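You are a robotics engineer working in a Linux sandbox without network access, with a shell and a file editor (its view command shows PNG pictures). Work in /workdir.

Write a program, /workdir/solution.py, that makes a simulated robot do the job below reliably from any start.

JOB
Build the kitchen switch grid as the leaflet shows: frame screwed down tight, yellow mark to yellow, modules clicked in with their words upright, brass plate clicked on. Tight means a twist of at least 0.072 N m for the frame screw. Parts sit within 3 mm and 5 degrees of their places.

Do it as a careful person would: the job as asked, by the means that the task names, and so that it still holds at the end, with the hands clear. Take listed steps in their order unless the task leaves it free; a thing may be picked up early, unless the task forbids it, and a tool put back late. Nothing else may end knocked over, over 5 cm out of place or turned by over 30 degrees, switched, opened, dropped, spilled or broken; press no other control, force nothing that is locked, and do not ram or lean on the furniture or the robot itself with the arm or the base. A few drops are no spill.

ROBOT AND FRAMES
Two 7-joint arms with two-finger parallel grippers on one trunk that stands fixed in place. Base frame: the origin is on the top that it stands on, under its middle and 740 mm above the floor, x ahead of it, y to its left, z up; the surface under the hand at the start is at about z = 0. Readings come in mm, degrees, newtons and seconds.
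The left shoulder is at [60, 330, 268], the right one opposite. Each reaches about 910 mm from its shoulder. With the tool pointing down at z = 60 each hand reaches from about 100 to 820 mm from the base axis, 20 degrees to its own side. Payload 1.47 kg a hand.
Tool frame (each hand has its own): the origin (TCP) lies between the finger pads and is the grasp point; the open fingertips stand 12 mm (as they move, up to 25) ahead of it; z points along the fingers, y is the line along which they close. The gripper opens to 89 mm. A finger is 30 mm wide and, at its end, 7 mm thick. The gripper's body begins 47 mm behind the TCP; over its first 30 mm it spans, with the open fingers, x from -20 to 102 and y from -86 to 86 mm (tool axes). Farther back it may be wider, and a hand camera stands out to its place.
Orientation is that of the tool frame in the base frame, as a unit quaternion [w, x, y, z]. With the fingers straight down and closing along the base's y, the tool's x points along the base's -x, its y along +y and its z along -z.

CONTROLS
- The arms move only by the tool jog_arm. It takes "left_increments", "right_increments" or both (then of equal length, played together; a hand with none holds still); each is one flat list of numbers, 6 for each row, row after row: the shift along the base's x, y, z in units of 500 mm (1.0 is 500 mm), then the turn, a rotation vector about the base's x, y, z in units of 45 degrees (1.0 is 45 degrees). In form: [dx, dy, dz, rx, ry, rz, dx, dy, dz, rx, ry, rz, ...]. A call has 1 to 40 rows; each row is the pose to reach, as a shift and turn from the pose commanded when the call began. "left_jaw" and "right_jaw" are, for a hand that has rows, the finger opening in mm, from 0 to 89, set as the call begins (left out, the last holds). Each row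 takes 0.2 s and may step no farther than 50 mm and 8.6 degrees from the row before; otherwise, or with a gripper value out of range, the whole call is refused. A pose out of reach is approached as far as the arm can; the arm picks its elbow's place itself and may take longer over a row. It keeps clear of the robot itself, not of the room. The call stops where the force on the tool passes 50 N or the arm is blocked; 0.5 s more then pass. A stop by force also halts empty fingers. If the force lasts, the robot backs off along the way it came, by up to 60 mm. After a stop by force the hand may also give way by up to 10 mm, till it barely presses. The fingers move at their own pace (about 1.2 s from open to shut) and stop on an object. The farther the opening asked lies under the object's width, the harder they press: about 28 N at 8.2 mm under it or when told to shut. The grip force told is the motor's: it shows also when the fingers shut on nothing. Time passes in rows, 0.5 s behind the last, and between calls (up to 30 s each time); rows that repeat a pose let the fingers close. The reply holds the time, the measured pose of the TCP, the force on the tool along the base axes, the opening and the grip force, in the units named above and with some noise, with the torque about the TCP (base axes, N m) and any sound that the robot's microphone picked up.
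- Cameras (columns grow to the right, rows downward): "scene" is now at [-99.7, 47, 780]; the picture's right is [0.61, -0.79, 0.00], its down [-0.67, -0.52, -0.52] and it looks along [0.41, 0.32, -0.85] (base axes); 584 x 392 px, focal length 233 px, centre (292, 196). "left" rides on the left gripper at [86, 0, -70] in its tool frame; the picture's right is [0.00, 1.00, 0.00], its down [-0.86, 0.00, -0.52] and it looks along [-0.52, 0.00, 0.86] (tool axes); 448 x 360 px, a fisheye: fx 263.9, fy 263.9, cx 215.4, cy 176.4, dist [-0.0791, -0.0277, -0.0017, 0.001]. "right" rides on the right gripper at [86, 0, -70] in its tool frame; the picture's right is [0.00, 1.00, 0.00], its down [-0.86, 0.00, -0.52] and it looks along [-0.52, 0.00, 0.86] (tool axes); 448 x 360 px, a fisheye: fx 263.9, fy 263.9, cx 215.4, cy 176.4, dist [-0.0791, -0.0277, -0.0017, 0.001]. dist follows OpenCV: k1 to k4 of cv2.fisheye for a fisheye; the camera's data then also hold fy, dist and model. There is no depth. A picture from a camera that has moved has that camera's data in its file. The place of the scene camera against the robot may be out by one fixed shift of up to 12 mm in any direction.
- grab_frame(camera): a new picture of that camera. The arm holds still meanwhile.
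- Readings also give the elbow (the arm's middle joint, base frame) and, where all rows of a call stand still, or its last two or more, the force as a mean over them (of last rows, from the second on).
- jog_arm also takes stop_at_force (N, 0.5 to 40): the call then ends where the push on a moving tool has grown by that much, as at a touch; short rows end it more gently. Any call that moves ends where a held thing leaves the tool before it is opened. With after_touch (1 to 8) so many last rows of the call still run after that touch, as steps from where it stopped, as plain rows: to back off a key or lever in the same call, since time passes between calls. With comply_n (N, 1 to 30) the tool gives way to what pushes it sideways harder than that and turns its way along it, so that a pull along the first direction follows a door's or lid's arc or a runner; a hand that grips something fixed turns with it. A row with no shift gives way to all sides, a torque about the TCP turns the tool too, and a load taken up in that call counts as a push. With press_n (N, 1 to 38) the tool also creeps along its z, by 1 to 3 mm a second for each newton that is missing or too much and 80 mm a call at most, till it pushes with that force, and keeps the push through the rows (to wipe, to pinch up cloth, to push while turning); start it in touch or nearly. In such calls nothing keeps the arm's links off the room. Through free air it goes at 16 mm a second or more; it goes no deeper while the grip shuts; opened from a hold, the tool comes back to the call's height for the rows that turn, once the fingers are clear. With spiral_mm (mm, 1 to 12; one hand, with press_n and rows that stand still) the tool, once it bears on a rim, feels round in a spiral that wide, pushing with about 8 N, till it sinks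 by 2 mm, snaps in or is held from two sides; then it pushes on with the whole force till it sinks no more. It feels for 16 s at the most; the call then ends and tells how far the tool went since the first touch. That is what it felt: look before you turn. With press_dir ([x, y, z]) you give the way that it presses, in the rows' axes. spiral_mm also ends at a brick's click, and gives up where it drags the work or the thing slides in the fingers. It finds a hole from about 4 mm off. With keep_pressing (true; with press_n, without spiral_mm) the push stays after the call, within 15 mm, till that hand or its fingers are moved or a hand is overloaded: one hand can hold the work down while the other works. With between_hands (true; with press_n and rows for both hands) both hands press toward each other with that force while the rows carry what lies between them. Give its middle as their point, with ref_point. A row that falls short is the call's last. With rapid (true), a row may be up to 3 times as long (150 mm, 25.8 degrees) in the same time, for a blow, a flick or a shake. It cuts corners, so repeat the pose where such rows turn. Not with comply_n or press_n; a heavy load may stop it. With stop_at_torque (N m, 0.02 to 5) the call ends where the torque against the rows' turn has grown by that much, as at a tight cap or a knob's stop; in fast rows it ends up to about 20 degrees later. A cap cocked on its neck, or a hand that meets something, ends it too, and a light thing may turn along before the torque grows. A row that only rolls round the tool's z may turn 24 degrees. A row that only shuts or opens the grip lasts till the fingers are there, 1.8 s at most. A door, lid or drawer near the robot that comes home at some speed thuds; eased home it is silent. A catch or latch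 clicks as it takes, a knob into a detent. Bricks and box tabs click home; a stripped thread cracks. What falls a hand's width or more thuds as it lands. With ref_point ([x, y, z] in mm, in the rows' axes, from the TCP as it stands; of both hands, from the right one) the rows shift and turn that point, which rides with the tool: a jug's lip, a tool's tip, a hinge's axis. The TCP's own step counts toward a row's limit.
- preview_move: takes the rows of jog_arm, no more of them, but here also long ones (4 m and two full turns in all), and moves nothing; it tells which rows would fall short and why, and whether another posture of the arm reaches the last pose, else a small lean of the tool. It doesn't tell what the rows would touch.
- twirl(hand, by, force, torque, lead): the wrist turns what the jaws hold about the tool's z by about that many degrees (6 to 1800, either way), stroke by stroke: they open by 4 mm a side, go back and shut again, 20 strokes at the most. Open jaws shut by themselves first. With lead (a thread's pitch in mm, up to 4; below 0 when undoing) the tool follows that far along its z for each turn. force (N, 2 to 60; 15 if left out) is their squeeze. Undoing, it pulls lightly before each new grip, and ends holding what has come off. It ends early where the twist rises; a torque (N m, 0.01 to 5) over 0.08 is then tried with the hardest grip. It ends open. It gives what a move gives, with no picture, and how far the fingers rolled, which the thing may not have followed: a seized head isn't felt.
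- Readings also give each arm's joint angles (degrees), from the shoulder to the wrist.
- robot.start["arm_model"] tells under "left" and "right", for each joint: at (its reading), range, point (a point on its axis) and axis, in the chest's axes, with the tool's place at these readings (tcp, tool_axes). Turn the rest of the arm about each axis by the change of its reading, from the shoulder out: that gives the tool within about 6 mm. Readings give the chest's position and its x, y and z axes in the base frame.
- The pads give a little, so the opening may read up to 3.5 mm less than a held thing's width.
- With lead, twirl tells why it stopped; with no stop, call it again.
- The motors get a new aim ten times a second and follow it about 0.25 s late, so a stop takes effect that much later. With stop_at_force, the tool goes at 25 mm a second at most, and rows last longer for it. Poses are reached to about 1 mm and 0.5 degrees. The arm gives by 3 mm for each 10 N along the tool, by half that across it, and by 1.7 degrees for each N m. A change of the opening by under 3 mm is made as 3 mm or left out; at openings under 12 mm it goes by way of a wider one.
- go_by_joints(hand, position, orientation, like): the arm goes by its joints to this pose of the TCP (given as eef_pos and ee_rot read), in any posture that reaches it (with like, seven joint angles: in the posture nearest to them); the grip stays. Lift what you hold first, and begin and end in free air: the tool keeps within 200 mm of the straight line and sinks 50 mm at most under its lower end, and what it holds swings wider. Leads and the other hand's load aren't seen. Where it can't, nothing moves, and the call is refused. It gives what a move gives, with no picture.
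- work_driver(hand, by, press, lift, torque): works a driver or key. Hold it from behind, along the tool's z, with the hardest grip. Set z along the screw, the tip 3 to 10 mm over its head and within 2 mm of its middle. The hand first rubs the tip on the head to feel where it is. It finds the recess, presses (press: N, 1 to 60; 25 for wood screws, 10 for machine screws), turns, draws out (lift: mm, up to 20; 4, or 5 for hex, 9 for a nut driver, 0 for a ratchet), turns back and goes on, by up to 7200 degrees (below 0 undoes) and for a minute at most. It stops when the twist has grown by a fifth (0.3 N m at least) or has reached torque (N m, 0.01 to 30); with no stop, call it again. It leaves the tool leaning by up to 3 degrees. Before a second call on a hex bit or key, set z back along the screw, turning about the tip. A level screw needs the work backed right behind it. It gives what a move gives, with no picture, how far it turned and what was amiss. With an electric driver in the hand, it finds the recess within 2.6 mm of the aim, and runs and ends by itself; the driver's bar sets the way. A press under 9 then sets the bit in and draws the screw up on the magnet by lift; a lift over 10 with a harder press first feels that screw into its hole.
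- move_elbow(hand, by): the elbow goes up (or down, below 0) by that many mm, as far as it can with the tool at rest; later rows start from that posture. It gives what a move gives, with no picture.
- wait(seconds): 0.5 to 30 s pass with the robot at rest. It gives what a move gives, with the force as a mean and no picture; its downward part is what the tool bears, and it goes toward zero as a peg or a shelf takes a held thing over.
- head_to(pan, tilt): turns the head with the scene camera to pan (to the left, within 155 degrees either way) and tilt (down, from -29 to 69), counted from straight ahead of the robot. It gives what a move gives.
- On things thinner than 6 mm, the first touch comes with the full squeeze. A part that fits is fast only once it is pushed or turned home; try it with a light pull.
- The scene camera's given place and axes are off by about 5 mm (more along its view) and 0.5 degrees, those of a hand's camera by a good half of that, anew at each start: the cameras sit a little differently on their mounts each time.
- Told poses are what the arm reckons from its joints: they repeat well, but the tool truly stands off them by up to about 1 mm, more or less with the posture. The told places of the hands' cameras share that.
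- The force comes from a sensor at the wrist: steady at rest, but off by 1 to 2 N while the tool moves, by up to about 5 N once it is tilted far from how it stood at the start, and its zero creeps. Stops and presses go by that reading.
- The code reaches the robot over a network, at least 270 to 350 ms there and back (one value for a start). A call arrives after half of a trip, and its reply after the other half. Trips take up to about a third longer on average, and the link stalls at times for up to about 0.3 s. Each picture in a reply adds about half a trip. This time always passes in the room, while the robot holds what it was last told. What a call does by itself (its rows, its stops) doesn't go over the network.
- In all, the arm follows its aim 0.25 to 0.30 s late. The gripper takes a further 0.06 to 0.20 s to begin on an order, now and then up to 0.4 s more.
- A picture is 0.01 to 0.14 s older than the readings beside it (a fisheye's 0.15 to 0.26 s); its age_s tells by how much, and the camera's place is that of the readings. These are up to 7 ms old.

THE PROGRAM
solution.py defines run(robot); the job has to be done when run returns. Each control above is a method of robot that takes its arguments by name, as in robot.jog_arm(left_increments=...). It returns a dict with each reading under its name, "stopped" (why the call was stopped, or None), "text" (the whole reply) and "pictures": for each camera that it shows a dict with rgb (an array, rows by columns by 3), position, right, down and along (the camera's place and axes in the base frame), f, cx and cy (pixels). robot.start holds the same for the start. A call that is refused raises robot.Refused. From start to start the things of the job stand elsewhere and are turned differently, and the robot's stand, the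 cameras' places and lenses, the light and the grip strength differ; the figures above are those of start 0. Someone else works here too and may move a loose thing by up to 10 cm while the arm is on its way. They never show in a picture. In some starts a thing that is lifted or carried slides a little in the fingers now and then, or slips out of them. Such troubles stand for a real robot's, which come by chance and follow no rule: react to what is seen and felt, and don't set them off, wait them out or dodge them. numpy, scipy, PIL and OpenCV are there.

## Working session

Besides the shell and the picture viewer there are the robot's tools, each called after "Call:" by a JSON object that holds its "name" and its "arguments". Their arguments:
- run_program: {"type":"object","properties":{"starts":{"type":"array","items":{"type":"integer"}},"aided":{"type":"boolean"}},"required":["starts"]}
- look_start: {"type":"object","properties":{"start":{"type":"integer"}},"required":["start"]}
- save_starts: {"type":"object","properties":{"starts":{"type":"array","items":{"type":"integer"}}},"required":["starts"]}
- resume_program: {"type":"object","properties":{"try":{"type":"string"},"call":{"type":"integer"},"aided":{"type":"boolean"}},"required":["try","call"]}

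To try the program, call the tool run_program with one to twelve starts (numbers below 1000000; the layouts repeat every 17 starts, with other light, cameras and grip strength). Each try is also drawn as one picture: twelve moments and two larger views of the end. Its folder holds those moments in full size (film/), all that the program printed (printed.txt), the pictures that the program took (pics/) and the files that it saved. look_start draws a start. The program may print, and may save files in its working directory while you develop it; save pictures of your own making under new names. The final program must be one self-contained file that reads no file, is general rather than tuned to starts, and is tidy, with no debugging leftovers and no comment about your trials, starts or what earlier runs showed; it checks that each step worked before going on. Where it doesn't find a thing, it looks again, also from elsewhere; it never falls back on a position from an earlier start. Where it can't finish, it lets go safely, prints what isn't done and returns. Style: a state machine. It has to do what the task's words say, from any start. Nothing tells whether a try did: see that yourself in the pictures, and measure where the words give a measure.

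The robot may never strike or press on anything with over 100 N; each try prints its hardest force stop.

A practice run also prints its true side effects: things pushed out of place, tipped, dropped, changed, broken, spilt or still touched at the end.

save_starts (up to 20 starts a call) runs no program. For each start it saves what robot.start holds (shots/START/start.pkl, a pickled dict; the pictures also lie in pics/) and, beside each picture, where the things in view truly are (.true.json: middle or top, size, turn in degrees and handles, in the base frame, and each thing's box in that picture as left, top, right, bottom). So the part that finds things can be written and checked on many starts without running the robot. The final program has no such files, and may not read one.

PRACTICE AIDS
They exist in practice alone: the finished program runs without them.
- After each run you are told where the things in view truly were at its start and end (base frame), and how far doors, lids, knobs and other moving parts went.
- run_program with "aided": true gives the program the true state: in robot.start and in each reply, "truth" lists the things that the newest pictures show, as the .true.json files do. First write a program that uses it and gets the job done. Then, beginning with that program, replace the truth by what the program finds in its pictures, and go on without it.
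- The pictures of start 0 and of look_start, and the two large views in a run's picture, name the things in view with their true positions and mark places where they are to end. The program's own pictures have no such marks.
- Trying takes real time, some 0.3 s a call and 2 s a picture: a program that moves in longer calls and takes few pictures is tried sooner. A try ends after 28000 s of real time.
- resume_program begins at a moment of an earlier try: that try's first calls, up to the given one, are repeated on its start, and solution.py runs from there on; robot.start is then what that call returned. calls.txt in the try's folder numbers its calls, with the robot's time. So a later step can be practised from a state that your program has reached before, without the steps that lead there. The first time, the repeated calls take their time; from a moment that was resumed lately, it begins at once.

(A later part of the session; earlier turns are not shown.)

```bash
cd /workdir && cat src/s50_bench.py
```

```text
# ---------------------------------------------------------------- finding and measuring things

def tint(log_rgb):
    return log_rgb @ np.array([(1 / 3, 1, 0), (1 / 3, -1, 1), (1 / 3, 0, -1)], np.float32)


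def closeness(log_rgb, colour):
    return np.exp(-(((tint(log_rgb) - colour[0]) / colour[1]) ** 2).sum(-1)).astype(np.float32)


def best_views(views, point, count):
    """The nearest views that show the point."""
    showing = [view for view in views if view.sees(point[None])[0]]
    return sorted(showing, key=lambda view: np.linalg.norm(view.eye - point))[:count]


def yellowness(views, T, point):
    """How much yellower a thing is at a point than at the opposite one: above 0 at its yellow mark."""
    yellow = []
    for side in (T, T @ turn(Z, 180)):
        spots = apply(side, [np.add(point, (x, y, 0)) for x in range(-26, 27, 4) for y in (-3, 0, 3)])
        tones = [np.log(sample(view.image, view.project(spots[view.sees(spots)])))
                 for view in best_views(views, apply(side, point), 3)]
        yellow.append(np.median(tint(np.concatenate(tones))[:, 2]) if tones else None)
    return 0.0 if None in yellow else yellow[0] - yellow[1]


def word_below(module, view, T):
    """Above 0 if a module's word is upright: the print is then at the lower end and the boss at the upper."""
    def patch(xs, ys):
        return sample(view.image, view.project(apply(T, [[(x, y, 12.5) for x in xs] for y in ys])))

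    ink, boss = [], []
    raised = span(-3, 3, 0.5) - 1.5 * np.sign(apply(inverse(T), view.eye)[0])
    for end in (-1, 1):
        row = patch(span(-7, 7, 0.35), end * span(9.5, 12.5, 0.5)).mean((0, 2))
        ink.append(np.median(np.abs(2 * row[3:-3] - row[6:] - row[:-6])) + 0.05)
        boss.append(np.median(tint(np.log(patch(raised, end * span(5.5, 7, 0.5)))), (0, 1)))
    return np.log(ink[0] / ink[1]) + (boss[1] - boss[0]) @ module.boss


def screw_likeness(table, yaws):
    """For each yaw, how well a lying screw fits each place of a map: it is bluer than wood, and its head glints."""
    usual = cv2.medianBlur(np.uint8(np.clip(128 + 100 * table.colour, 0, 255)), int(17 / table.cell) | 1)
    detail = table.colour - (np.float32(usual) - 128) / 100
    light, blue = detail.mean(2), np.maximum(detail[..., 2] - detail[..., 0], 0)
    steel = np.tanh(np.hypot(blue / 0.13, np.maximum(light / 0.8, -light / 1.3)))
    glint = np.tanh(np.maximum(light, 0) / 0.5) * np.tanh(blue / 0.05)
    xs = table.cell * span(-(25 // table.cell), 25 // table.cell, 1)
    grid = np.dstack(np.meshgrid(xs, xs)) @ table.axes[:, :2].T
    likes = []
    for yaw in yaws:
        along, across, _ = turn(Z, yaw)[:3, :3].T
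        x, y, head = grid @ along, grid @ across, np.linalg.norm(grid - 10.2 * along - 4.2 * table.slant, axis=2)
        body = np.maximum(3.8 - head, 2 - np.hypot(x - np.clip(x, -10, 8), y))
        window = np.hypot((x - 1) / 25, y / 10) < 1
        window = window / window.sum()
        match = spread = norm = 0
        for seen, depth, weight in ((steel, body, 1), (glint, 2.6 - head, 0.5)):
            wanted = np.tanh(depth / (0.8 + table.cell / 2))
            wanted -= (wanted * window).sum()
            match += weight * cv2.filter2D(seen, -1, wanted * window)
            spread += weight * (cv2.filter2D(seen ** 2, -1, window) - cv2.filter2D(seen, -1, window) ** 2)
            norm += weight * (wanted ** 2 * window).sum()
        if table.cell < 1:    # from close by, what does not glint anywhere is rather a shadow
            match *= 0.6 + 0.4 * np.tanh(cv2.dilate(glint, np.uint8(body > 0)) / 0.1)
        likes.append(np.float32(match / np.sqrt(norm * (spread + 0.02))))
    return np.array(likes)


def settle(kind, views, point, radius, floors=(0,)):
    """How a thing lies whose patch of colour is near the point; gives (likeness, pose, rest)."""
    results = []
    for floor, (rank, rest) in itertools.product(floors, enumerate(kind.rests)):
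        middle = apply(rest.pose, (0, 0, kind.middle))
        size = np.abs(np.array(kind.bulk) - (0, 0, kind.middle)).max()
        poses = [flat(*point[:2], yaw, floor) @ shift(-middle[0], -middle[1]) @ rest.pose
                 for yaw in range(0, rest.period, 4 if size > 60 else 12)]
        like, T = search(kind.shape, views, poses, radius, 3, freedoms(4, 4, 0.3, 0, 0, 6, axes=rest.pose[:3, :3].T))
        results.append((like - 0.06 * (rank > 0), T, rest))
        leaning = fit(kind.shape, views, T, freedoms(5, 5, 8, 6, 6, 6), (8, 6, 4, 3, 2, 1.5))
        if np.hypot(*turn_between(T, leaning)[:2]) > 4:
            results.append((likeness(kind.shape, views, leaning)[0] - 0.06 * (rank > 0) - 0.12, leaning, rest))
    return max(results, key=lambda result: result[0])


def eye_on(point, distance, yaw, tilt):
    """The tool pose from which the hand's camera looks at a point."""
    T = down((0, 0, 0), yaw, tilt)
    return pose(point - apply(T @ CAMERA, (0, 0, distance))) @ T


class Bench:
    """What is known about the table and the things on it, and the ways to look at them."""

    def __init__(self, rig, things):
        self.rig, self.room, self.things = rig, rig.room, things
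        self.box = self.leaflet = self.frame = None
        for hand in HANDS:
            self.room.put(hand + ' foot', pose(rig.arms[hand].foot),
                          [slab(66, 36, 0, 24), slab(36, 66, 0, 24), slab(55, 55, 0, 24), ((-100, -25, 0), (0, 25, 50))])
        self.room.put('post', pose(), [slab(42, 42, 0, 40)])

    def snap(self, camera):
        return View(self.rig, camera, self.rig.call('grab_frame', camera=camera)['pictures'][camera])

    def look(self, point, distance, tilt=-28, yaws=(0, 60, -60, 110, -110, 180), hands=None):
        """A list with one picture of the point, or an empty one if no hand gets there."""
        for hand in hands or sorted(HANDS, key=lambda h: np.linalg.norm(self.rig.arms[h].foot - point)):
            try:
                self.rig.reach(hand, [[eye_on(point, distance, yaw, tilt)] for yaw in yaws], gap=25)
                return [self.snap(hand)]
            except Refusal:
                continue
        return []

    # -- the fixed things

    def set_box(self, T):
        self.box = flat(*T[:2, 3], heading(T[:3, 0]), np.clip(T[2, 3], -1, 1))
        self.room.put('box', self.box, BOX_BULK)
        self.room.put('bolts', self.box, BOLTS)

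    def set_leaflet(self, T):
        self.leaflet = T
        self.room.put('leaflet', T @ LEAFLET_SLOPE, [((-220, -5, -120), (220, 315, 5))])
        wall = max(apply(inverse(self.box), T[:3, 3])[1] + 235, 420)
        self.room.put('wall', self.box, [((-1500, wall, 0), (1500, wall + 400, 1500))])

    def spot_box(self, view):
        """Find the box and the leaflet behind it in a picture of the head camera."""
        along = view.pose[:3, 2]
        middle = view.eye - along * view.eye[2] / along[2]
        like, T = search(BOX, [view], [flat(*middle[:2], yaw) for yaw in range(0, 360, 10)], 200, 8,
                         freedoms(8, 8, 5, 0, 0, 5), 8)
        if like < 0.36:
            return False
        self.set_box(T)
        poses = [self.box @ flat(130, 200, yaw) for yaw in range(-12, 13, 3)]
        like, T = search(LEAFLET, [view], poses, 150, 10, freedoms(10, 10, 0, 0, 0, 3))
        self.set_leaflet(T)
        return like > 0.2

    def calibrate(self, views):
        """Find how the hand cameras sit on their mounts, from pictures of the box and the open fingers."""
        def place(x):
            for hand, twist in zip(HANDS, x[4:].reshape(2, 6)):
                self.rig.mounts[hand] = nudge(twist * (2, 2, 3, 0.2, 0.2, 0.2))
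            return [box @ nudge(x[:4] @ freedoms(10, 10, 0.4, 0, 0, 3))] * len(views) \
                + [view.tools[view.camera] for view in views]

        def fingers(*_):
            return OPEN_FINGERS.marks[:, :3], OPEN_FINGERS.marks[:, 3:]

        near = best_views(views, apply(self.box, (0, 0, 40)), 6)
        box = search(BOX, near, [flat(*self.box[:2, 3], heading(self.box[:3, 0]) + yaw) for yaw in (0, 180)],
                     24, 4, LEVEL)[1]
        if yellowness(views, box, BOX_MARK) < 0:
            box = box @ turn(Z, 180)
        box = adjust([(view, BOX.edges) for view in views] + [(view, fingers) for view in views],
                     place, 16, (14, 10, 6, 4, 2.5, 1.5, 1.5))[0]
        if likeness(BOX, near, box)[0] < 0.5:
            raise Trouble('the box does not show where it was expected')
        self.set_box(box)

    # -- the loose things

    def lay(self, thing, T, rest=None):
        thing.pose, thing.rest, thing.last = T, rest, apply(T, (0, 0, thing.kind.middle))
        self.room.put(thing.name, T, thing.kind.bulk)
        if thing.kind in (FRAME, PLATE) and thing.home is None and T[2, 3] > 25:
            self.room.put(thing.name + ' rest', flat(*T[:2, 3], heading(T[:3, 0])), BATTENS)

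    def forget(self, thing):
        thing.pose = None
        self.room.drop(thing.name)

    def sweep(self, offset=0):
        """Pictures of the whole table; an offset gives others than the first time."""
        views = []
        for column, x in enumerate((-290, -80, 130, 340)):
            for y in (-210, -30, 150)[::1 if column % 2 else -1]:
                point = apply(self.box, (x + offset, y - abs(offset) / 2, 0))
                views += self.look(point, 310, yaws=np.array([0, 60, -60, 110, -110, 180]) + offset)
        return views

    def chart(self, views, level, floors=(), around=None):
        T, size = (self.box @ shift(50, -30), (540, 350)) if around is None else (shift(*around[:2]), (170, 170))
        return TableMap(views, self.room, floors, T @ shift(z=level), *size, 1.5 if level < 5 else 3)

    @staticmethod
    def floors(thing):
        return [name for name in FLOORS if not name.startswith(thing.name)]

    def vacant(self, thing, table):
        """Where on a map a thing may lie; the bare table is likelier than the top of something."""
        gaps = [self.room.distance(table.points + (height - thing.kind.level) * Z, (thing.name + ' rest',))
                for height in (3, thing.kind.level)]
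        return (np.min(gaps, 0) > 2) * (table.weight > 0.02) * np.where(table.floor, 0.85, 1)

    def lying_screws(self, thing, tables, step, where=1):
        """The places where a screw shows best on some maps of one patch, as (likeness, pose, rest)."""
        table, rest, yaws = tables[-1], SCREW.rests[0], range(0, 360, step)
        likes = np.mean([screw_likeness(each, yaws) for each in tables], 0)
        middle = apply(rest.pose, (0, 0, SCREW.middle))
        return [(like, flat(*table.points[i][:2], yaws[likes[:, i[0], i[1]].argmax()], table.floor[i])
                 @ shift(-middle[0]) @ rest.pose, rest)
                for like, i in table.peaks(likes.max(0) * self.vacant(thing, table) * where, 3, 20)]

    def settle(self, thing, views, point, radius):
        """How a thing lies near a point, on the table or on whatever else is there; gives (likeness, pose, rest)."""
        if thing.kind is SCREW:
            tables = [TableMap([view], self.room, FLOORS, shift(*point[:2], SCREW.level), 36, 36, 0.75) for view in views]
            return self.lying_screws(thing, tables, 5, np.linalg.norm((tables[0].points - point)[..., :2], axis=2) < 16)[0]
        around = point + thing.kind.spot * np.array([0 * X, X, -X, Y, -Y])
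        floors = [self.room.height(around, names) for names in (self.floors(thing), ['box'])]
        like, T, rest = settle(thing.kind, views, point, radius, np.unique(np.round(floors)))
        if thing.kind in (FRAME, PLATE) and thing.home is not None and like < 0.65:
            more, propped = self.propped(thing, views, point, radius)
            if more > like + 0.1:
                return more - 0.1, propped, rest
        return like, T, rest

    def propped(self, panel, views, point, radius):
        """How the frame or the plate lies if it has fallen onto or against something; gives (likeness, pose)."""
        (low, high), poses = panel.kind.bulk[0], []
        under = list(itertools.product(np.linspace(low[0], high[0], 11), np.linspace(low[1], high[1], 11), [low[2]]))
        for tilt, way in [(0, 0), *itertools.product((16, 32, 48), range(0, 360, 45))]:
            for yaw in range(0, 180, 10):
                T = shift(*point[:2]) @ turn(turn(Z, way)[:3, 0], tilt) @ turn(Z, yaw)
                points = apply(T, under)
                depths = self.room.height(points, self.floors(panel) + self.built()) - points[:, 2]
                poses.append(shift(z=depths.max()) @ T)
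        return search(panel.kind.shape, views, poses, radius, 5, freedoms(5, 5, 10, 8, 8, 5), 16, wider=(10, 8, 6))

    def candidates(self, thing, views, table):
        """Likely poses of a thing, the best first, as (score, pose, rest)."""
        kind, found = thing.kind, []
        if kind is SCREW:
            return [entry for entry in self.lying_screws(thing, [table], 15) if entry[0] > 0.6 * kind.sure]
        alike, size = closeness(table.colour, thing.colour) * self.vacant(thing, table), kind.spot / table.cell
        peaks = table.peaks(blur(alike, 0.6 * size) - blur(alike, 1.8 * size), 4, 2.5 * kind.spot + 10)
        for merit, i in peaks:
            near = best_views(views, table.points[i], 3)
            if near and merit > max(0.1, 0.35 * peaks[0][0]):
                like, T, rest = self.settle(thing, near, table.points[i], max(7, 0.8 * kind.spot))
                if kind is FRAME and yellowness(views, T, FRAME_MARK) < 0:
                    T = T @ turn(Z, 180)
                if like > 0.5 * kind.sure:
                    found.append((merit * min(like, 2 * kind.sure), T, rest))
        return sorted(found, key=lambda entry: -entry[0])

    def survey(self, views):
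        """Note where all things lie, the large and the plainly coloured ones first."""
        self.set_leaflet(search(LEAFLET, best_views(views, apply(self.leaflet, (0, 10, 15)), 5) or views,
                                [self.leaflet], 20, 5, freedoms(5, 5, 0, 0, 0, 1))[1])
        tables = {}
        for thing in sorted(self.things + [Thing('block', BLOCK, WOOD)],
                            key=lambda thing: (-thing.kind.spot, thing.colour in (WHITE, BEIGE))):
            level = thing.kind.level
            if level not in tables:
                tables[level] = self.chart(views, level)
            for _, T, rest in self.candidates(thing, views, tables[level])[:1]:
                self.lay(thing, T, rest)

    def confirm(self, thing, views):
        """Measure a lying thing anew from close by; tells whether it is still about there."""
        before = thing.pose
        self.forget(thing)
        like, T, rest = self.settle(thing, views, thing.last, 9) if views else (0, None, None)
        if like < thing.kind.sure:
            return False
        if rest.period == 180 and apart(T, before)[1] > 90:
            T = T @ turn(Z, 180)
        if thing.kind is FRAME and yellowness(views, T, FRAME_MARK) < -0.2:
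            T = T @ turn(Z, 180)
        self.lay(thing, T, rest)
        return True

    def find(self, thing, doubted=None):
        """Look for a thing: around where it was last, from two sides, then twice over the whole table.

        What shows at a doubted point is passed over till the last look.
        """
        searches = [(None, 0), (None, 70)]
        if thing.last is not None and doubted is None:
            searches = [(thing.last * (1, 1, 0), 0), (thing.last * (1, 1, 0), 120)] + searches
        for count, (around, offset) in enumerate(searches, 1):
            views = self.sweep(offset) if around is None else \
                self.look(around, 300, yaws=np.array([0, 60, -60, 110, -110, 180]) + offset)
            table = self.chart(views, thing.kind.level, self.floors(thing), around)
            for _, T, rest in self.candidates(thing, views, table)[:3]:
                middle = apply(T, (0, 0, thing.kind.middle))
                if doubted is not None and count < len(searches) and np.linalg.norm(middle - doubted) < 25:
                    continue
                self.lay(thing, T, rest)
                distance = 130 + 2 * thing.kind.spot
                if self.confirm(thing, self.look(middle, distance, -10) or self.look(middle, 260, 0)):
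                    return
        raise Trouble(f'the {thing.name} is nowhere to be seen')

    def see_seated(self, thing, hand):
        """Check from above that the frame or the plate is at its seat; gives its pose."""
        seat = self.seats(thing.kind, thing.seat)[0]
        for look in (lambda: [self.snap(hand)], lambda: self.look(seat[:3, 3], 240, -10, (90, -90, 45, -45))):
            views = look()
            T = fit(thing.kind.shape, views, seat, freedoms(2, 2, 1, 1, 1, 1), (6, 3, 2, 1.5)) if views else seat
            if likeness(thing.kind.shape, views, T)[0] > thing.kind.sure and np.less(apart(T, seat), (3.5, 2)).all():
                return flat(*T[:2, 3], heading(T[:3, 0]), seat[2, 3])
        raise Trouble(f'the {thing.name} does not sit in its place')

    # -- held things

    def built(self):
        """The names of what belongs to the assembly."""
        return ['box', 'bolts'] + [thing.name for thing in self.things if thing.pose is not None and thing.rest is None]

    def seats(self, kind, seat):
        """The poses in which a thing of this kind is at its seat."""
        base = self.box @ shift(z=FRAME_HEIGHT) if self.frame is None else self.frame
        yaws = {FRAME: (0,), MODULE: (0,), PLATE: (0, 180)}.get(kind, range(0, 360, 30))
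        return [base @ flat(*seat[:2], yaw, seat[2]) for yaw in yaws]

    def assembly(self):
        """The edges of what has been built so far, and their pose."""
        if self.frame is None:
            return BOX, self.box
        modules = [thing for thing in self.things if thing.kind is MODULE]
        solids = [(np.add(low, thing.seat), np.add(high, thing.seat))
                  for thing in modules if thing.done for low, high in MODULE.bulk[1:3]]
        lines = outline(-73, 73, -73, 73, 0) + box_lines(solids) \
            + windows(10.8, 18.3, 0, [thing.seat[:2] for thing in modules if not thing.done])
        holes = [(*thing.seat, 2.5) for thing in self.things if thing.kind is SCREW and not thing.done]
        return Shape(4, lines, holes, solids=solids), self.frame

    def measure_held(self, thing, views, over_assembly):
        """Measure how a thing lies in the hand, whose own picture comes first.

        Each arm's reckoning is a little off.  Gives, for each view, the pose that takes true places
        to the places as that arm reckons them; without the assembly to go by, the holder's count as true.
        """
        kind, tool = thing.kind, views[0].tools[thing.hand]
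        pivot = tool @ shift(z=finger_reach(thing.grip.width) - 5)
        held = inverse(pivot) @ tool @ thing.in_hand
        shape, base = self.assembly()
        free = freedoms(1.5, 0.3, 1.5, 1.5 if kind.spot > 30 else 0.4, 2, 0.4)

        def refine(slide):
            T = pivot @ nudge(slide) @ held
            sights = [(view, kind.shape.edges) for view in views]
            sights += [(view.hide(T, kind.bulk), shape.edges) for view in views if over_assembly]

            def errors(x):
                twists = x[6:].reshape(-1, 6) * (1, 1, 0.7, 0.1, 0.1, 0.25)
                return [pose(T[:3, 3]) @ nudge(twist * (over_assembly or i > 0)) @ pose(-T[:3, 3])
                        for i, twist in enumerate(twists)]

            def place(x):
                offs = errors(x)
                true = inverse(offs[0]) @ pivot @ nudge(slide + x[:6] @ free) @ held
                return [off @ true for off in offs] + [off @ base for off in offs if over_assembly]

            poses = adjust(sights, place, 6 + 6 * len(views), (4, 3, 2, 1.5, 1.5))
            return max(likeness(kind.shape, [view], T)[0] for view, T in zip(views, poses)) \
                + np.mean([likeness(kind.shape, [view], T)[0] for view, T in zip(views, poses)]), poses

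        like, poses = refine(np.zeros(6))
        if kind is not SCREW or over_assembly and thing.misses:    # a screw is too small to be sought without need
            pitches = span(-14, 14, 2) if kind.spot > 15 else span(-24, 24, 6)
            T = search(kind.shape, views, [pivot @ turn(Y, pitch) @ held for pitch in pitches], 9, 1.5,
                       freedoms(2, 1, 2, 0.5, 4, 0.5, axes=held[:3, :3].T), plane=(tool[:3, 0], tool[:3, 2]))[1]
            slid = inverse(pivot) @ T @ inverse(held)
            other = refine(np.array([slid[0, 3], 0, slid[2, 3], 0, turn_between(pose(), slid)[1], 0]))
            if other[0] > like + 0.2:
                like, poses = other
        if like < 0.5 * kind.sure and kind is not SCREW:
            raise Trouble(f'the {thing.name} does not show in the {thing.hand} hand')
        thing.in_hand = inverse(tool) @ poses[0]
        return [T @ inverse(base) for T in poses[len(views):]] if over_assembly else \
            [T @ inverse(poses[0]) for T in poses]
```

```bash
cd /workdir && cat src/s60_hands.py src/s80_job.py
```

```text
# ---------------------------------------------------------------- picking up, passing and putting down

HOVER = 75.0       # how far back along the fingers a hand stands to look before it takes a thing
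MEETINGS = [(x, y, z, yaw) for z in (150, 200, 260) for yaw in (0, 25, -25, 50, -50)
            for x, y in ((280, 0), (360, 0), (300, 100), (300, -100), (220, 0), (190, 0), (240, 70), (240, -70))]


def approach(tool):
    return [tool @ shift(z=-back) for back in (HOVER, 25, 0)]


def hands_gap(tool, opening, other_tool, other_opening):
    """The gap between two hands; their bodies and cameras get a wider berth than their fingers."""
    (a, ra), (b, rb) = ((apply(T, balls[:, :3]), balls[:, 3] + 7 * (balls[:, 3] > 13))
                        for T, balls in ((tool, hand_balls(opening)), (other_tool, hand_balls(other_opening))))
    return ball_gap(a, ra, b, rb)


class Hands:
    """Plans and makes the grips that bring a thing from the table into the hand that fits it."""

    def __init__(self, rig, bench):
        self.rig, self.bench = rig, bench

    # -- planning

    def options(self, thing, T, grips, hands=HANDS):
        """The grips that a hand can make on a thing at pose T, the easiest first: (hand, grip, postures)."""
        found = []
        for hand, opening in itertools.product(hands, sorted({grip.opening for grip in grips})):
            group = [grip for grip in grips if grip.opening == opening]
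            runs, worths = self.rig.postures(hand, [approach(T @ grip.tool) for grip in group], opening,
                                             (thing.name, thing.name + ' rest'), gap=1.0, loaded=False)
            stretch = abs(np.linalg.norm(T[:3, 3] - self.rig.arms[hand].foot) - 380) / 100
            found += [(grip.cost + stretch + max(0, 14 - worth), hand, grip, run)
                      for grip, run, worth in zip(group, runs, worths) if worth > 0]
        return [entry[1:] for entry in sorted(found, key=lambda entry: entry[0])]

    def can_fit(self, thing, hand, grip):
        runs = [[shift(z=z) @ seat @ grip.tool for z in (80, -12)] for seat in self.bench.seats(thing.kind, thing.seat)]
        return self.rig.postures(hand, runs, grip.width, self.bench.built(), loaded=False)[1].max() > 0

    def meeting(self, thing, giver, tool, width, takes):
        """How the other hand can take over from this grip: (its grip, the postures of both), or None."""
        rig, taker, balls = self.rig, OTHER[giver], filling(thing.kind.bulk)
        for take in takes:
            if min(hands_gap(tool, width, take.tool, opening) for opening in (take.width, take.opening)) < 0.5:
                continue
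            up, across = -unit(tool[:3, 2] + take.tool[:3, 2]), unit(tool[:3, 2] - take.tool[:3, 2])
            level = turn(Z, 180 * (giver == 'left')) @ pose(axes=[np.cross(across, up), across, up]) \
                @ pose(-(tool[:3, 3] + take.tool[:3, 3]) / 2)
            poses, risks = [], []
            for x, y, z, yaw in MEETINGS:
                T = flat(x, y, yaw, z) @ level
                centres = apply(T, balls[:, :3])
                if (np.minimum(rig.room.distance(centres, (thing.name,)), centres[:, 2]) - balls[:, 3]).min() > 45:
                    poses.append(T)
                    risks.append(max(0, 50 - rig.room.distance(np.array([x, y, 15.0]), (thing.name,))) / 30 + z / 100)
            gives, worth = rig.postures(giver, [approach(T @ tool)[::-2] for T in poses], width, gap=25, loaded=False)
            comes, more = rig.postures(taker, [approach(T @ take.tool)[::2] for T in poses], take.opening, gap=25)
            worth = np.minimum(np.minimum(worth, more), 12)
            for i in np.argsort(risks - worth, kind='stable')[:15]:    # low and over the bare table, if it may be
                if worth[i] > 0 and rig.arm_gap(taker, comes[i, 0], gives[i, 0], take.opening)[0] > SELF_GAP:
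                    return take, gives[i], comes[i]
        return None

    def takes(self, thing, hand, use):
        """The grips by which this hand may take the thing over, to 'fit' it or to 'pass' it back to its place."""
        if use == 'pass':
            return [grip for _, grip, _ in self.options(thing, thing.home, thing.kind.rests[0].grips, (hand,))]
        return [grip for grip in thing.kind.holds if self.can_fit(thing, hand, grip)]

    def leads_on(self, thing, hand, grip):
        """Whether the job can go on from this grip without putting the thing down again."""
        if grip.use == 'fit':
            return self.can_fit(thing, hand, grip)
        return grip.use == 'pass' and (thing.done or bool(
            self.meeting(thing, hand, grip.tool, grip.width, self.takes(thing, OTHER[hand], 'fit'))))

    def ranked(self, thing):
        """Grips on a lying thing, first the untried ones that lead on: (hand, grip, postures, whether it leads on)."""
        later, last = [], []
        for hand, grip, run in self.options(thing, thing.pose, thing.rest.grips):
            if any(tried[:2] == (hand, grip) and np.linalg.norm(tried[2] - thing.last) < 12 for tried in thing.failed):
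                last.append((hand, grip, run, False))
            elif self.leads_on(thing, hand, grip):
                yield hand, grip, run, True
            else:
                later.append((hand, grip, run, False))
        yield from later + last

    def free_poses(self, thing, rest):
        """Poses on the bare table where there is room around the thing and both hands reach it."""
        points = apply(self.bench.box, list(itertools.product(span(-300, 400, 25), span(-240, 120, 24), [10])))
        feet = np.array([np.linalg.norm(points - arm.foot, axis=1) for arm in self.rig.arms.values()])
        radius = np.abs(np.array(thing.kind.bulk) - (0, 0, thing.kind.middle)).max()
        merit = np.min([self.rig.room.distance(points, (thing.name,)) - radius, (feet.min(0) - 200) / 1.5,
                        (np.linalg.norm(points, axis=1) - 120) / 1.5, (700 - feet.max(0)) / 1.5], 0)
        middle = apply(rest.pose, (0, 0, thing.kind.middle))
        return [flat(*points[i, :2], yaw) @ shift(-middle[0], -middle[1]) @ rest.pose
                for i in np.argsort(-merit)[:9:4] for yaw in (0, 45, -45, 90, -90, 135, -135, 180)]

    # -- doing

    def hold(self, thing, hand, grip):
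        thing.hand, thing.grip, thing.in_hand, thing.misses = hand, grip, inverse(grip.tool), 0
        balls = filling(thing.kind.bulk)
        self.rig.load[hand] = np.c_[apply(thing.in_hand, balls[:, :3]), balls[:, 3]]
        self.bench.forget(thing)

    def holds(self, thing):
        return thing.hand is not None and self.rig.width(thing.hand) > max(2.0, thing.grip.width - 8)

    def check_hold(self, thing):
        if not self.holds(thing):
            raise Trouble(f'the {thing.name} has slipped out of the fingers')

    def let_go(self, thing, opening=None):
        hand, thing.hand = thing.hand, None
        thing.last = apply(self.rig.tool(hand) @ thing.in_hand, (0, 0, thing.kind.middle))
        self.rig.load[hand] = None
        self.rig.jaws(hand, opening or thing.grip.opening)

    def withdraw(self, hand, by=HOVER):
        self.rig.move(hand, self.rig.tool(hand) @ shift(z=-by), 20)

    def close_on(self, thing, hand, grip, tries=1):
        """Shut the fingers; tells whether they hold the thing as planned, and not just somehow.

        Too wide or too narrow a hold tells that they are in too far or not far enough.
        """
        for left in reversed(range(tries)):
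            width = self.rig.jaws(hand, 0)
            if abs(width - grip.width) < 2:
                return True
            if thing.hand is None and any(low < width < high for low, high in thing.kind.girths):
                return False
            self.rig.jaws(hand, grip.opening)
            if left:
                self.rig.touch(hand, self.rig.tool(hand) @ shift(z=2.5 * np.sign(grip.width - width)), 4)
        self.withdraw(hand)
        raise Trouble(f'the fingers close to {width:.1f} mm on the {thing.name}')

    def hover(self, thing):
        """Bring a hand over a lying thing, ready for the best grip that it can get to."""
        for hand, grip, run, leads_on in itertools.islice(self.ranked(thing), 8):
            try:
                self.rig.travel(hand, run, grip.opening)
            except Refusal:
                continue
            self.rig.jaws(hand, grip.opening)
            if self.rig.allows(hand, thing.pose @ grip.tool):
                return hand, grip, leads_on
            thing.failed += ((hand, grip, thing.last),)
        self.bench.forget(thing)
        raise Trouble(f'no hand gets at the {thing.name}')

    def pick(self, thing):
        rig, views = self.rig, []
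        for _ in range(4):
            hand, grip, leads_on = self.hover(thing)
            planned = thing.pose
            views = views * (thing.kind is SCREW) + [self.bench.snap(hand)]    # a screw's ends are easily mixed up
            if not self.bench.confirm(thing, views):
                raise Trouble(f'the {thing.name} is not where it was')
            if grip in thing.rest.grips and np.less(apart(planned, thing.pose), (20, 20)).all() \
                    and self.options(thing, thing.pose, [grip], (hand,)):
                break
        else:
            raise Trouble(f'the {thing.name} looks different each time')
        goal = thing.pose @ grip.tool
        thing.failed += ((hand, grip, thing.last),)
        if apart(planned, thing.pose)[0] > 3:
            rig.move(hand, goal @ shift(z=-HOVER))
        rig.move(hand, goal @ shift(z=-35))
        if thing.kind is SCREW:
            rig.touch(hand, goal @ shift(z=-8))
            rig.touch(hand, goal @ shift(z=3), 2, 1)
        else:
            rig.touch(hand, goal)
        if rig.over(hand, goal) > 4:
            self.withdraw(hand)
            raise Trouble(f'the fingers land on something at the {thing.name}')
        leads_on &= self.close_on(thing, hand, grip)
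        if thing.home is None:
            thing.home = thing.pose
        thing.failed = ()
        self.hold(thing, hand, grip if leads_on else replace(grip, use='shift', width=min(grip.width, rig.width(hand))))
        rig.move(hand, shift(z=25) @ goal @ shift(z=-45), 15)

    def hand_over(self, thing):
        """Pass a thing that was picked up on to the hand that fits it, or back again."""
        rig, bench, giver, taker = self.rig, self.bench, thing.hand, OTHER[thing.hand]
        takes = self.takes(thing, taker, 'pass' if thing.grip.use == 'fit' else 'fit')
        plan = self.meeting(thing, giver, inverse(thing.in_hand), thing.grip.width, takes)
        if not plan:
            raise Askew(f'the hands cannot pass the {thing.name}')
        take, gives, comes = plan
        rig.jaws(taker, take.opening)
        rig.travel(giver, gives)
        rig.travel(taker, comes, together=True)
        self.check_hold(thing)
        T = bench.measure_held(thing, [bench.snap(giver), bench.snap(taker)], False)[1] @ rig.tool(giver) @ thing.in_hand
        if hands_gap(inverse(thing.in_hand), thing.grip.width, take.tool, take.width) < -1:
            raise Askew(f'the {thing.name} has slid in the fingers')
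        goal = T @ take.tool
        rig.move(taker, goal @ shift(z=10 - HOVER))
        if rig.touch(taker, goal, 4, 4):
            rig.jog(taker, rig.tool(taker) @ shift(z=-2))
        if apart(goal, rig.tool(taker))[0] > 5:
            self.withdraw(taker)
            raise Trouble(f'the fingers meet something at the {thing.name}')
        self.close_on(thing, taker, take, tries=3)
        self.let_go(thing)
        self.hold(thing, taker, take)
        self.withdraw(giver)

    def put_down(self, thing, poses, rest):
        """Set a held thing down at the first of these poses that the hand reaches, and look how it lies."""
        rig, hand = self.rig, thing.hand
        tools = [T @ inverse(thing.in_hand) for T in poses]
        i = rig.reach(hand, [[shift(z=25) @ T @ shift(z=-45), shift(z=15) @ T] for T in tools], thing.grip.opening,
                      (thing.name + ' rest',), gap=1.0)
        rig.move(hand, shift(z=15) @ tools[i])
        rig.touch(hand, shift(z=-6) @ tools[i], 2.5, 1.5)
        self.let_go(thing)
        self.bench.lay(thing, poses[i], rest)
        self.withdraw(hand)
        self.bench.confirm(thing, [self.bench.snap(hand)])

    def put_back(self, tool):
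        """Lay a tool down where it was found, or a little beside that."""
        offsets = [(0, 0)] + [15 * turn(Z, yaw)[:2, 0] for yaw in range(0, 360, 45)]
        self.put_down(tool, [shift(*offset) @ tool.home for offset in offsets], tool.rest)

    def set_aside(self, thing):
        """Put a held thing down where it is easy to take."""
        rest = thing.rest
        if thing.kind is DRIVER:
            if thing.grip.use == 'fit':
                self.hand_over(thing)
        elif thing.grip.use == 'fit' or thing.kind in (FRAME, PLATE):
            rest = Rest(shift(z=-np.min(thing.kind.bulk, (0, 1))[2]), 360, [])
        self.put_down(thing, self.free_poses(thing, rest), rest)


# ---------------------------------------------------------------- the state machine

class State(Enum):
    FIND_BOX = auto()
    SURVEY = auto()
    NEXT = auto()
    FIND = auto()
    PICK = auto()
    HAND_OVER = auto()
    SHIFT = auto()
    FIT = auto()
    SECURE = auto()
    PUT_BACK = auto()
    RECOVER = auto()
    GIVE_UP = auto()
    CLEAR = auto()
    END = auto()


MOST_TROUBLES, MOST_TURNS = 16, 70     # in one step of the leaflet


class Job:
    """Each state is a method that does its part, checks it and names the next state."""

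    def __init__(self, robot):
        self.rig = Rig(robot)
        self.things = leaflet_steps()
        self.bench = Bench(self.rig, self.things)
        self.hands = Hands(self.rig, self.bench)
        self.fitter = Fitter(self.rig, self.bench, self.hands)
        self.thing = self.trouble = None
        self.troubles, self.turns, self.surveyed, self.tight = 0, 0, False, []

    def run(self, state=State.FIND_BOX):
        while state is not State.END:
            try:
                state = getattr(self, state.name.lower())()
            except Trouble as trouble:
                print(f'{state.name}: {trouble}')
                self.trouble, self.troubles = trouble, self.troubles + 1
                state = {State.GIVE_UP: State.CLEAR, State.CLEAR: State.END}.get(
                    state, State.RECOVER if self.troubles < MOST_TROUBLES else State.GIVE_UP)
        self.report()

    def report(self):
        undone = [f'{thing.name} not fitted' for thing in self.things if not thing.done and thing.kind is not DRIVER]
        undone += [f'{thing.name} not tight' for thing in self.things if thing.kind is SCREW and thing not in self.tight]
        undone += [f'{thing.name} not put back' for thing in self.things if thing.kind is DRIVER and self.astray(thing)]
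        print('Not done: ' + ', '.join(undone) if undone else 'The switch grid is built.')

    @staticmethod
    def astray(tool):
        if tool.home is None or tool.pose is None:
            return tool.home is not None
        return np.linalg.norm(tool.last - apply(tool.home, (0, 0, tool.kind.middle))) > 30 \
            or tool.pose[:3, 2] @ tool.home[:3, 2] < np.cos(np.radians(15))

    def find_box(self):
        for pan, tilt in ((None, None), (0, 58), (35, 58), (-35, 58), (0, 40)):
            if pan is not None:
                self.rig.call('head_to', pan=pan, tilt=tilt)
            if self.bench.spot_box(self.bench.snap('scene')):
                return State.SURVEY
        raise Trouble('the box and the leaflet are not in sight')

    def survey(self):
        bench, views = self.bench, []
        for hand in HANDS:
            self.rig.jaws(hand, 89)
            ahead = heading(bench.box[:3, 3] - self.rig.arms[hand].foot)
            for yaw, tilt in ((-110, 0), (-30, -5), (40, 5), (110, -10)):
                views += bench.look(apply(bench.box, (0, 0, 45)), 215, tilt, (ahead + yaw, ahead + 0.7 * yaw), (hand,))
        views += bench.sweep()
        bench.calibrate(views)
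        bench.survey(views)
        self.surveyed = True
        return State.NEXT

    def next(self):
        """Choose what to do from how the first unfinished thing lies or is held."""
        thing = next((thing for thing in self.things
                      if not thing.done or thing.kind is DRIVER and self.astray(thing)), None)
        if thing is not self.thing:
            self.thing, self.troubles, self.turns = thing, 0, 0
        self.turns += 1
        if thing is None:
            return State.CLEAR
        if self.turns > MOST_TURNS:
            return State.GIVE_UP
        if thing.hand is None:
            if thing.pose is not None and thing.rest is None:
                return State.SECURE
            return State.FIND if thing.pose is None else State.PICK
        if thing.grip.use == 'shift':
            return State.SHIFT
        if thing.grip.use == 'pass':
            return State.PUT_BACK if thing.done else State.HAND_OVER
        return State.HAND_OVER if thing.done else State.FIT

    def find(self):
        thing = self.thing
        self.bench.find(thing, thing.last if thing.misses and thing.misses % 5 == 0 else None)
        if thing.kind is PLATE and np.linalg.norm(thing.last - apply(self.bench.frame, thing.seat)) < 45:
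            thing.rest = None    # it lies on the modules, from where it is pushed into place
        return State.NEXT

    def pick(self):
        self.hands.pick(self.thing)
        return State.NEXT

    def hand_over(self):
        self.hands.hand_over(self.thing)
        return State.NEXT

    def shift(self):
        self.hands.set_aside(self.thing)
        return State.NEXT

    def fit(self):
        thing, fitter = self.thing, self.fitter
        if thing.kind is DRIVER:
            for screw in self.things:
                if screw.kind is SCREW and screw not in self.tight:
                    fitter.tighten(thing, screw)
                    self.tight.append(screw)
        else:
            {FRAME: fitter.frame, SCREW: fitter.screw, MODULE: fitter.module, PLATE: fitter.plate}[thing.kind](thing)
        thing.done = thing.kind not in (SCREW, PLATE)
        return State.NEXT

    def secure(self):
        """Fasten a screw or the plate, which the hand has only put in place."""
        (self.fitter.run_down if self.thing.kind is SCREW else self.fitter.press_plate)(self.thing)
        self.thing.done = True
        return State.NEXT

    def put_back(self):
        self.hands.put_back(self.thing)
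        return State.NEXT

    def recover(self):
        """Get the hands free, and see whether the thing is still in them."""
        rig, thing = self.rig, self.thing
        if not self.surveyed:
            return State.FIND_BOX
        rig.call('wait', seconds=0.5)
        thing.misses += 1
        if thing.hand and not self.hands.holds(thing):
            self.hands.let_go(thing)
        for hand in HANDS:
            rig.ease(hand)
            rig.aim[hand] = rig.tool(hand)
            if min(rig.room_gap(hand, None)[0], rig.arm_gap(hand, None)[0]) < 12:
                rig.jog(hand, rig.tool(hand) @ shift(z=-45), 15)
        if thing.hand and (isinstance(self.trouble, Askew) or thing.misses % 3 == 0):
            return State.SHIFT
        if thing.rest and thing.misses % 5 == 0:    # what the hands keep missing may be something else
            self.bench.forget(thing)
        return State.NEXT

    def give_up(self):
        """Put down what is held."""
        if self.thing and self.hands.holds(self.thing):
            self.hands.set_aside(self.thing)
        return State.CLEAR

    def clear(self):
        for hand in HANDS:
            self.rig.park(hand, self.rig.joints(OTHER[hand]))
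        return State.END


def run(robot):
    Job(robot).run()
```

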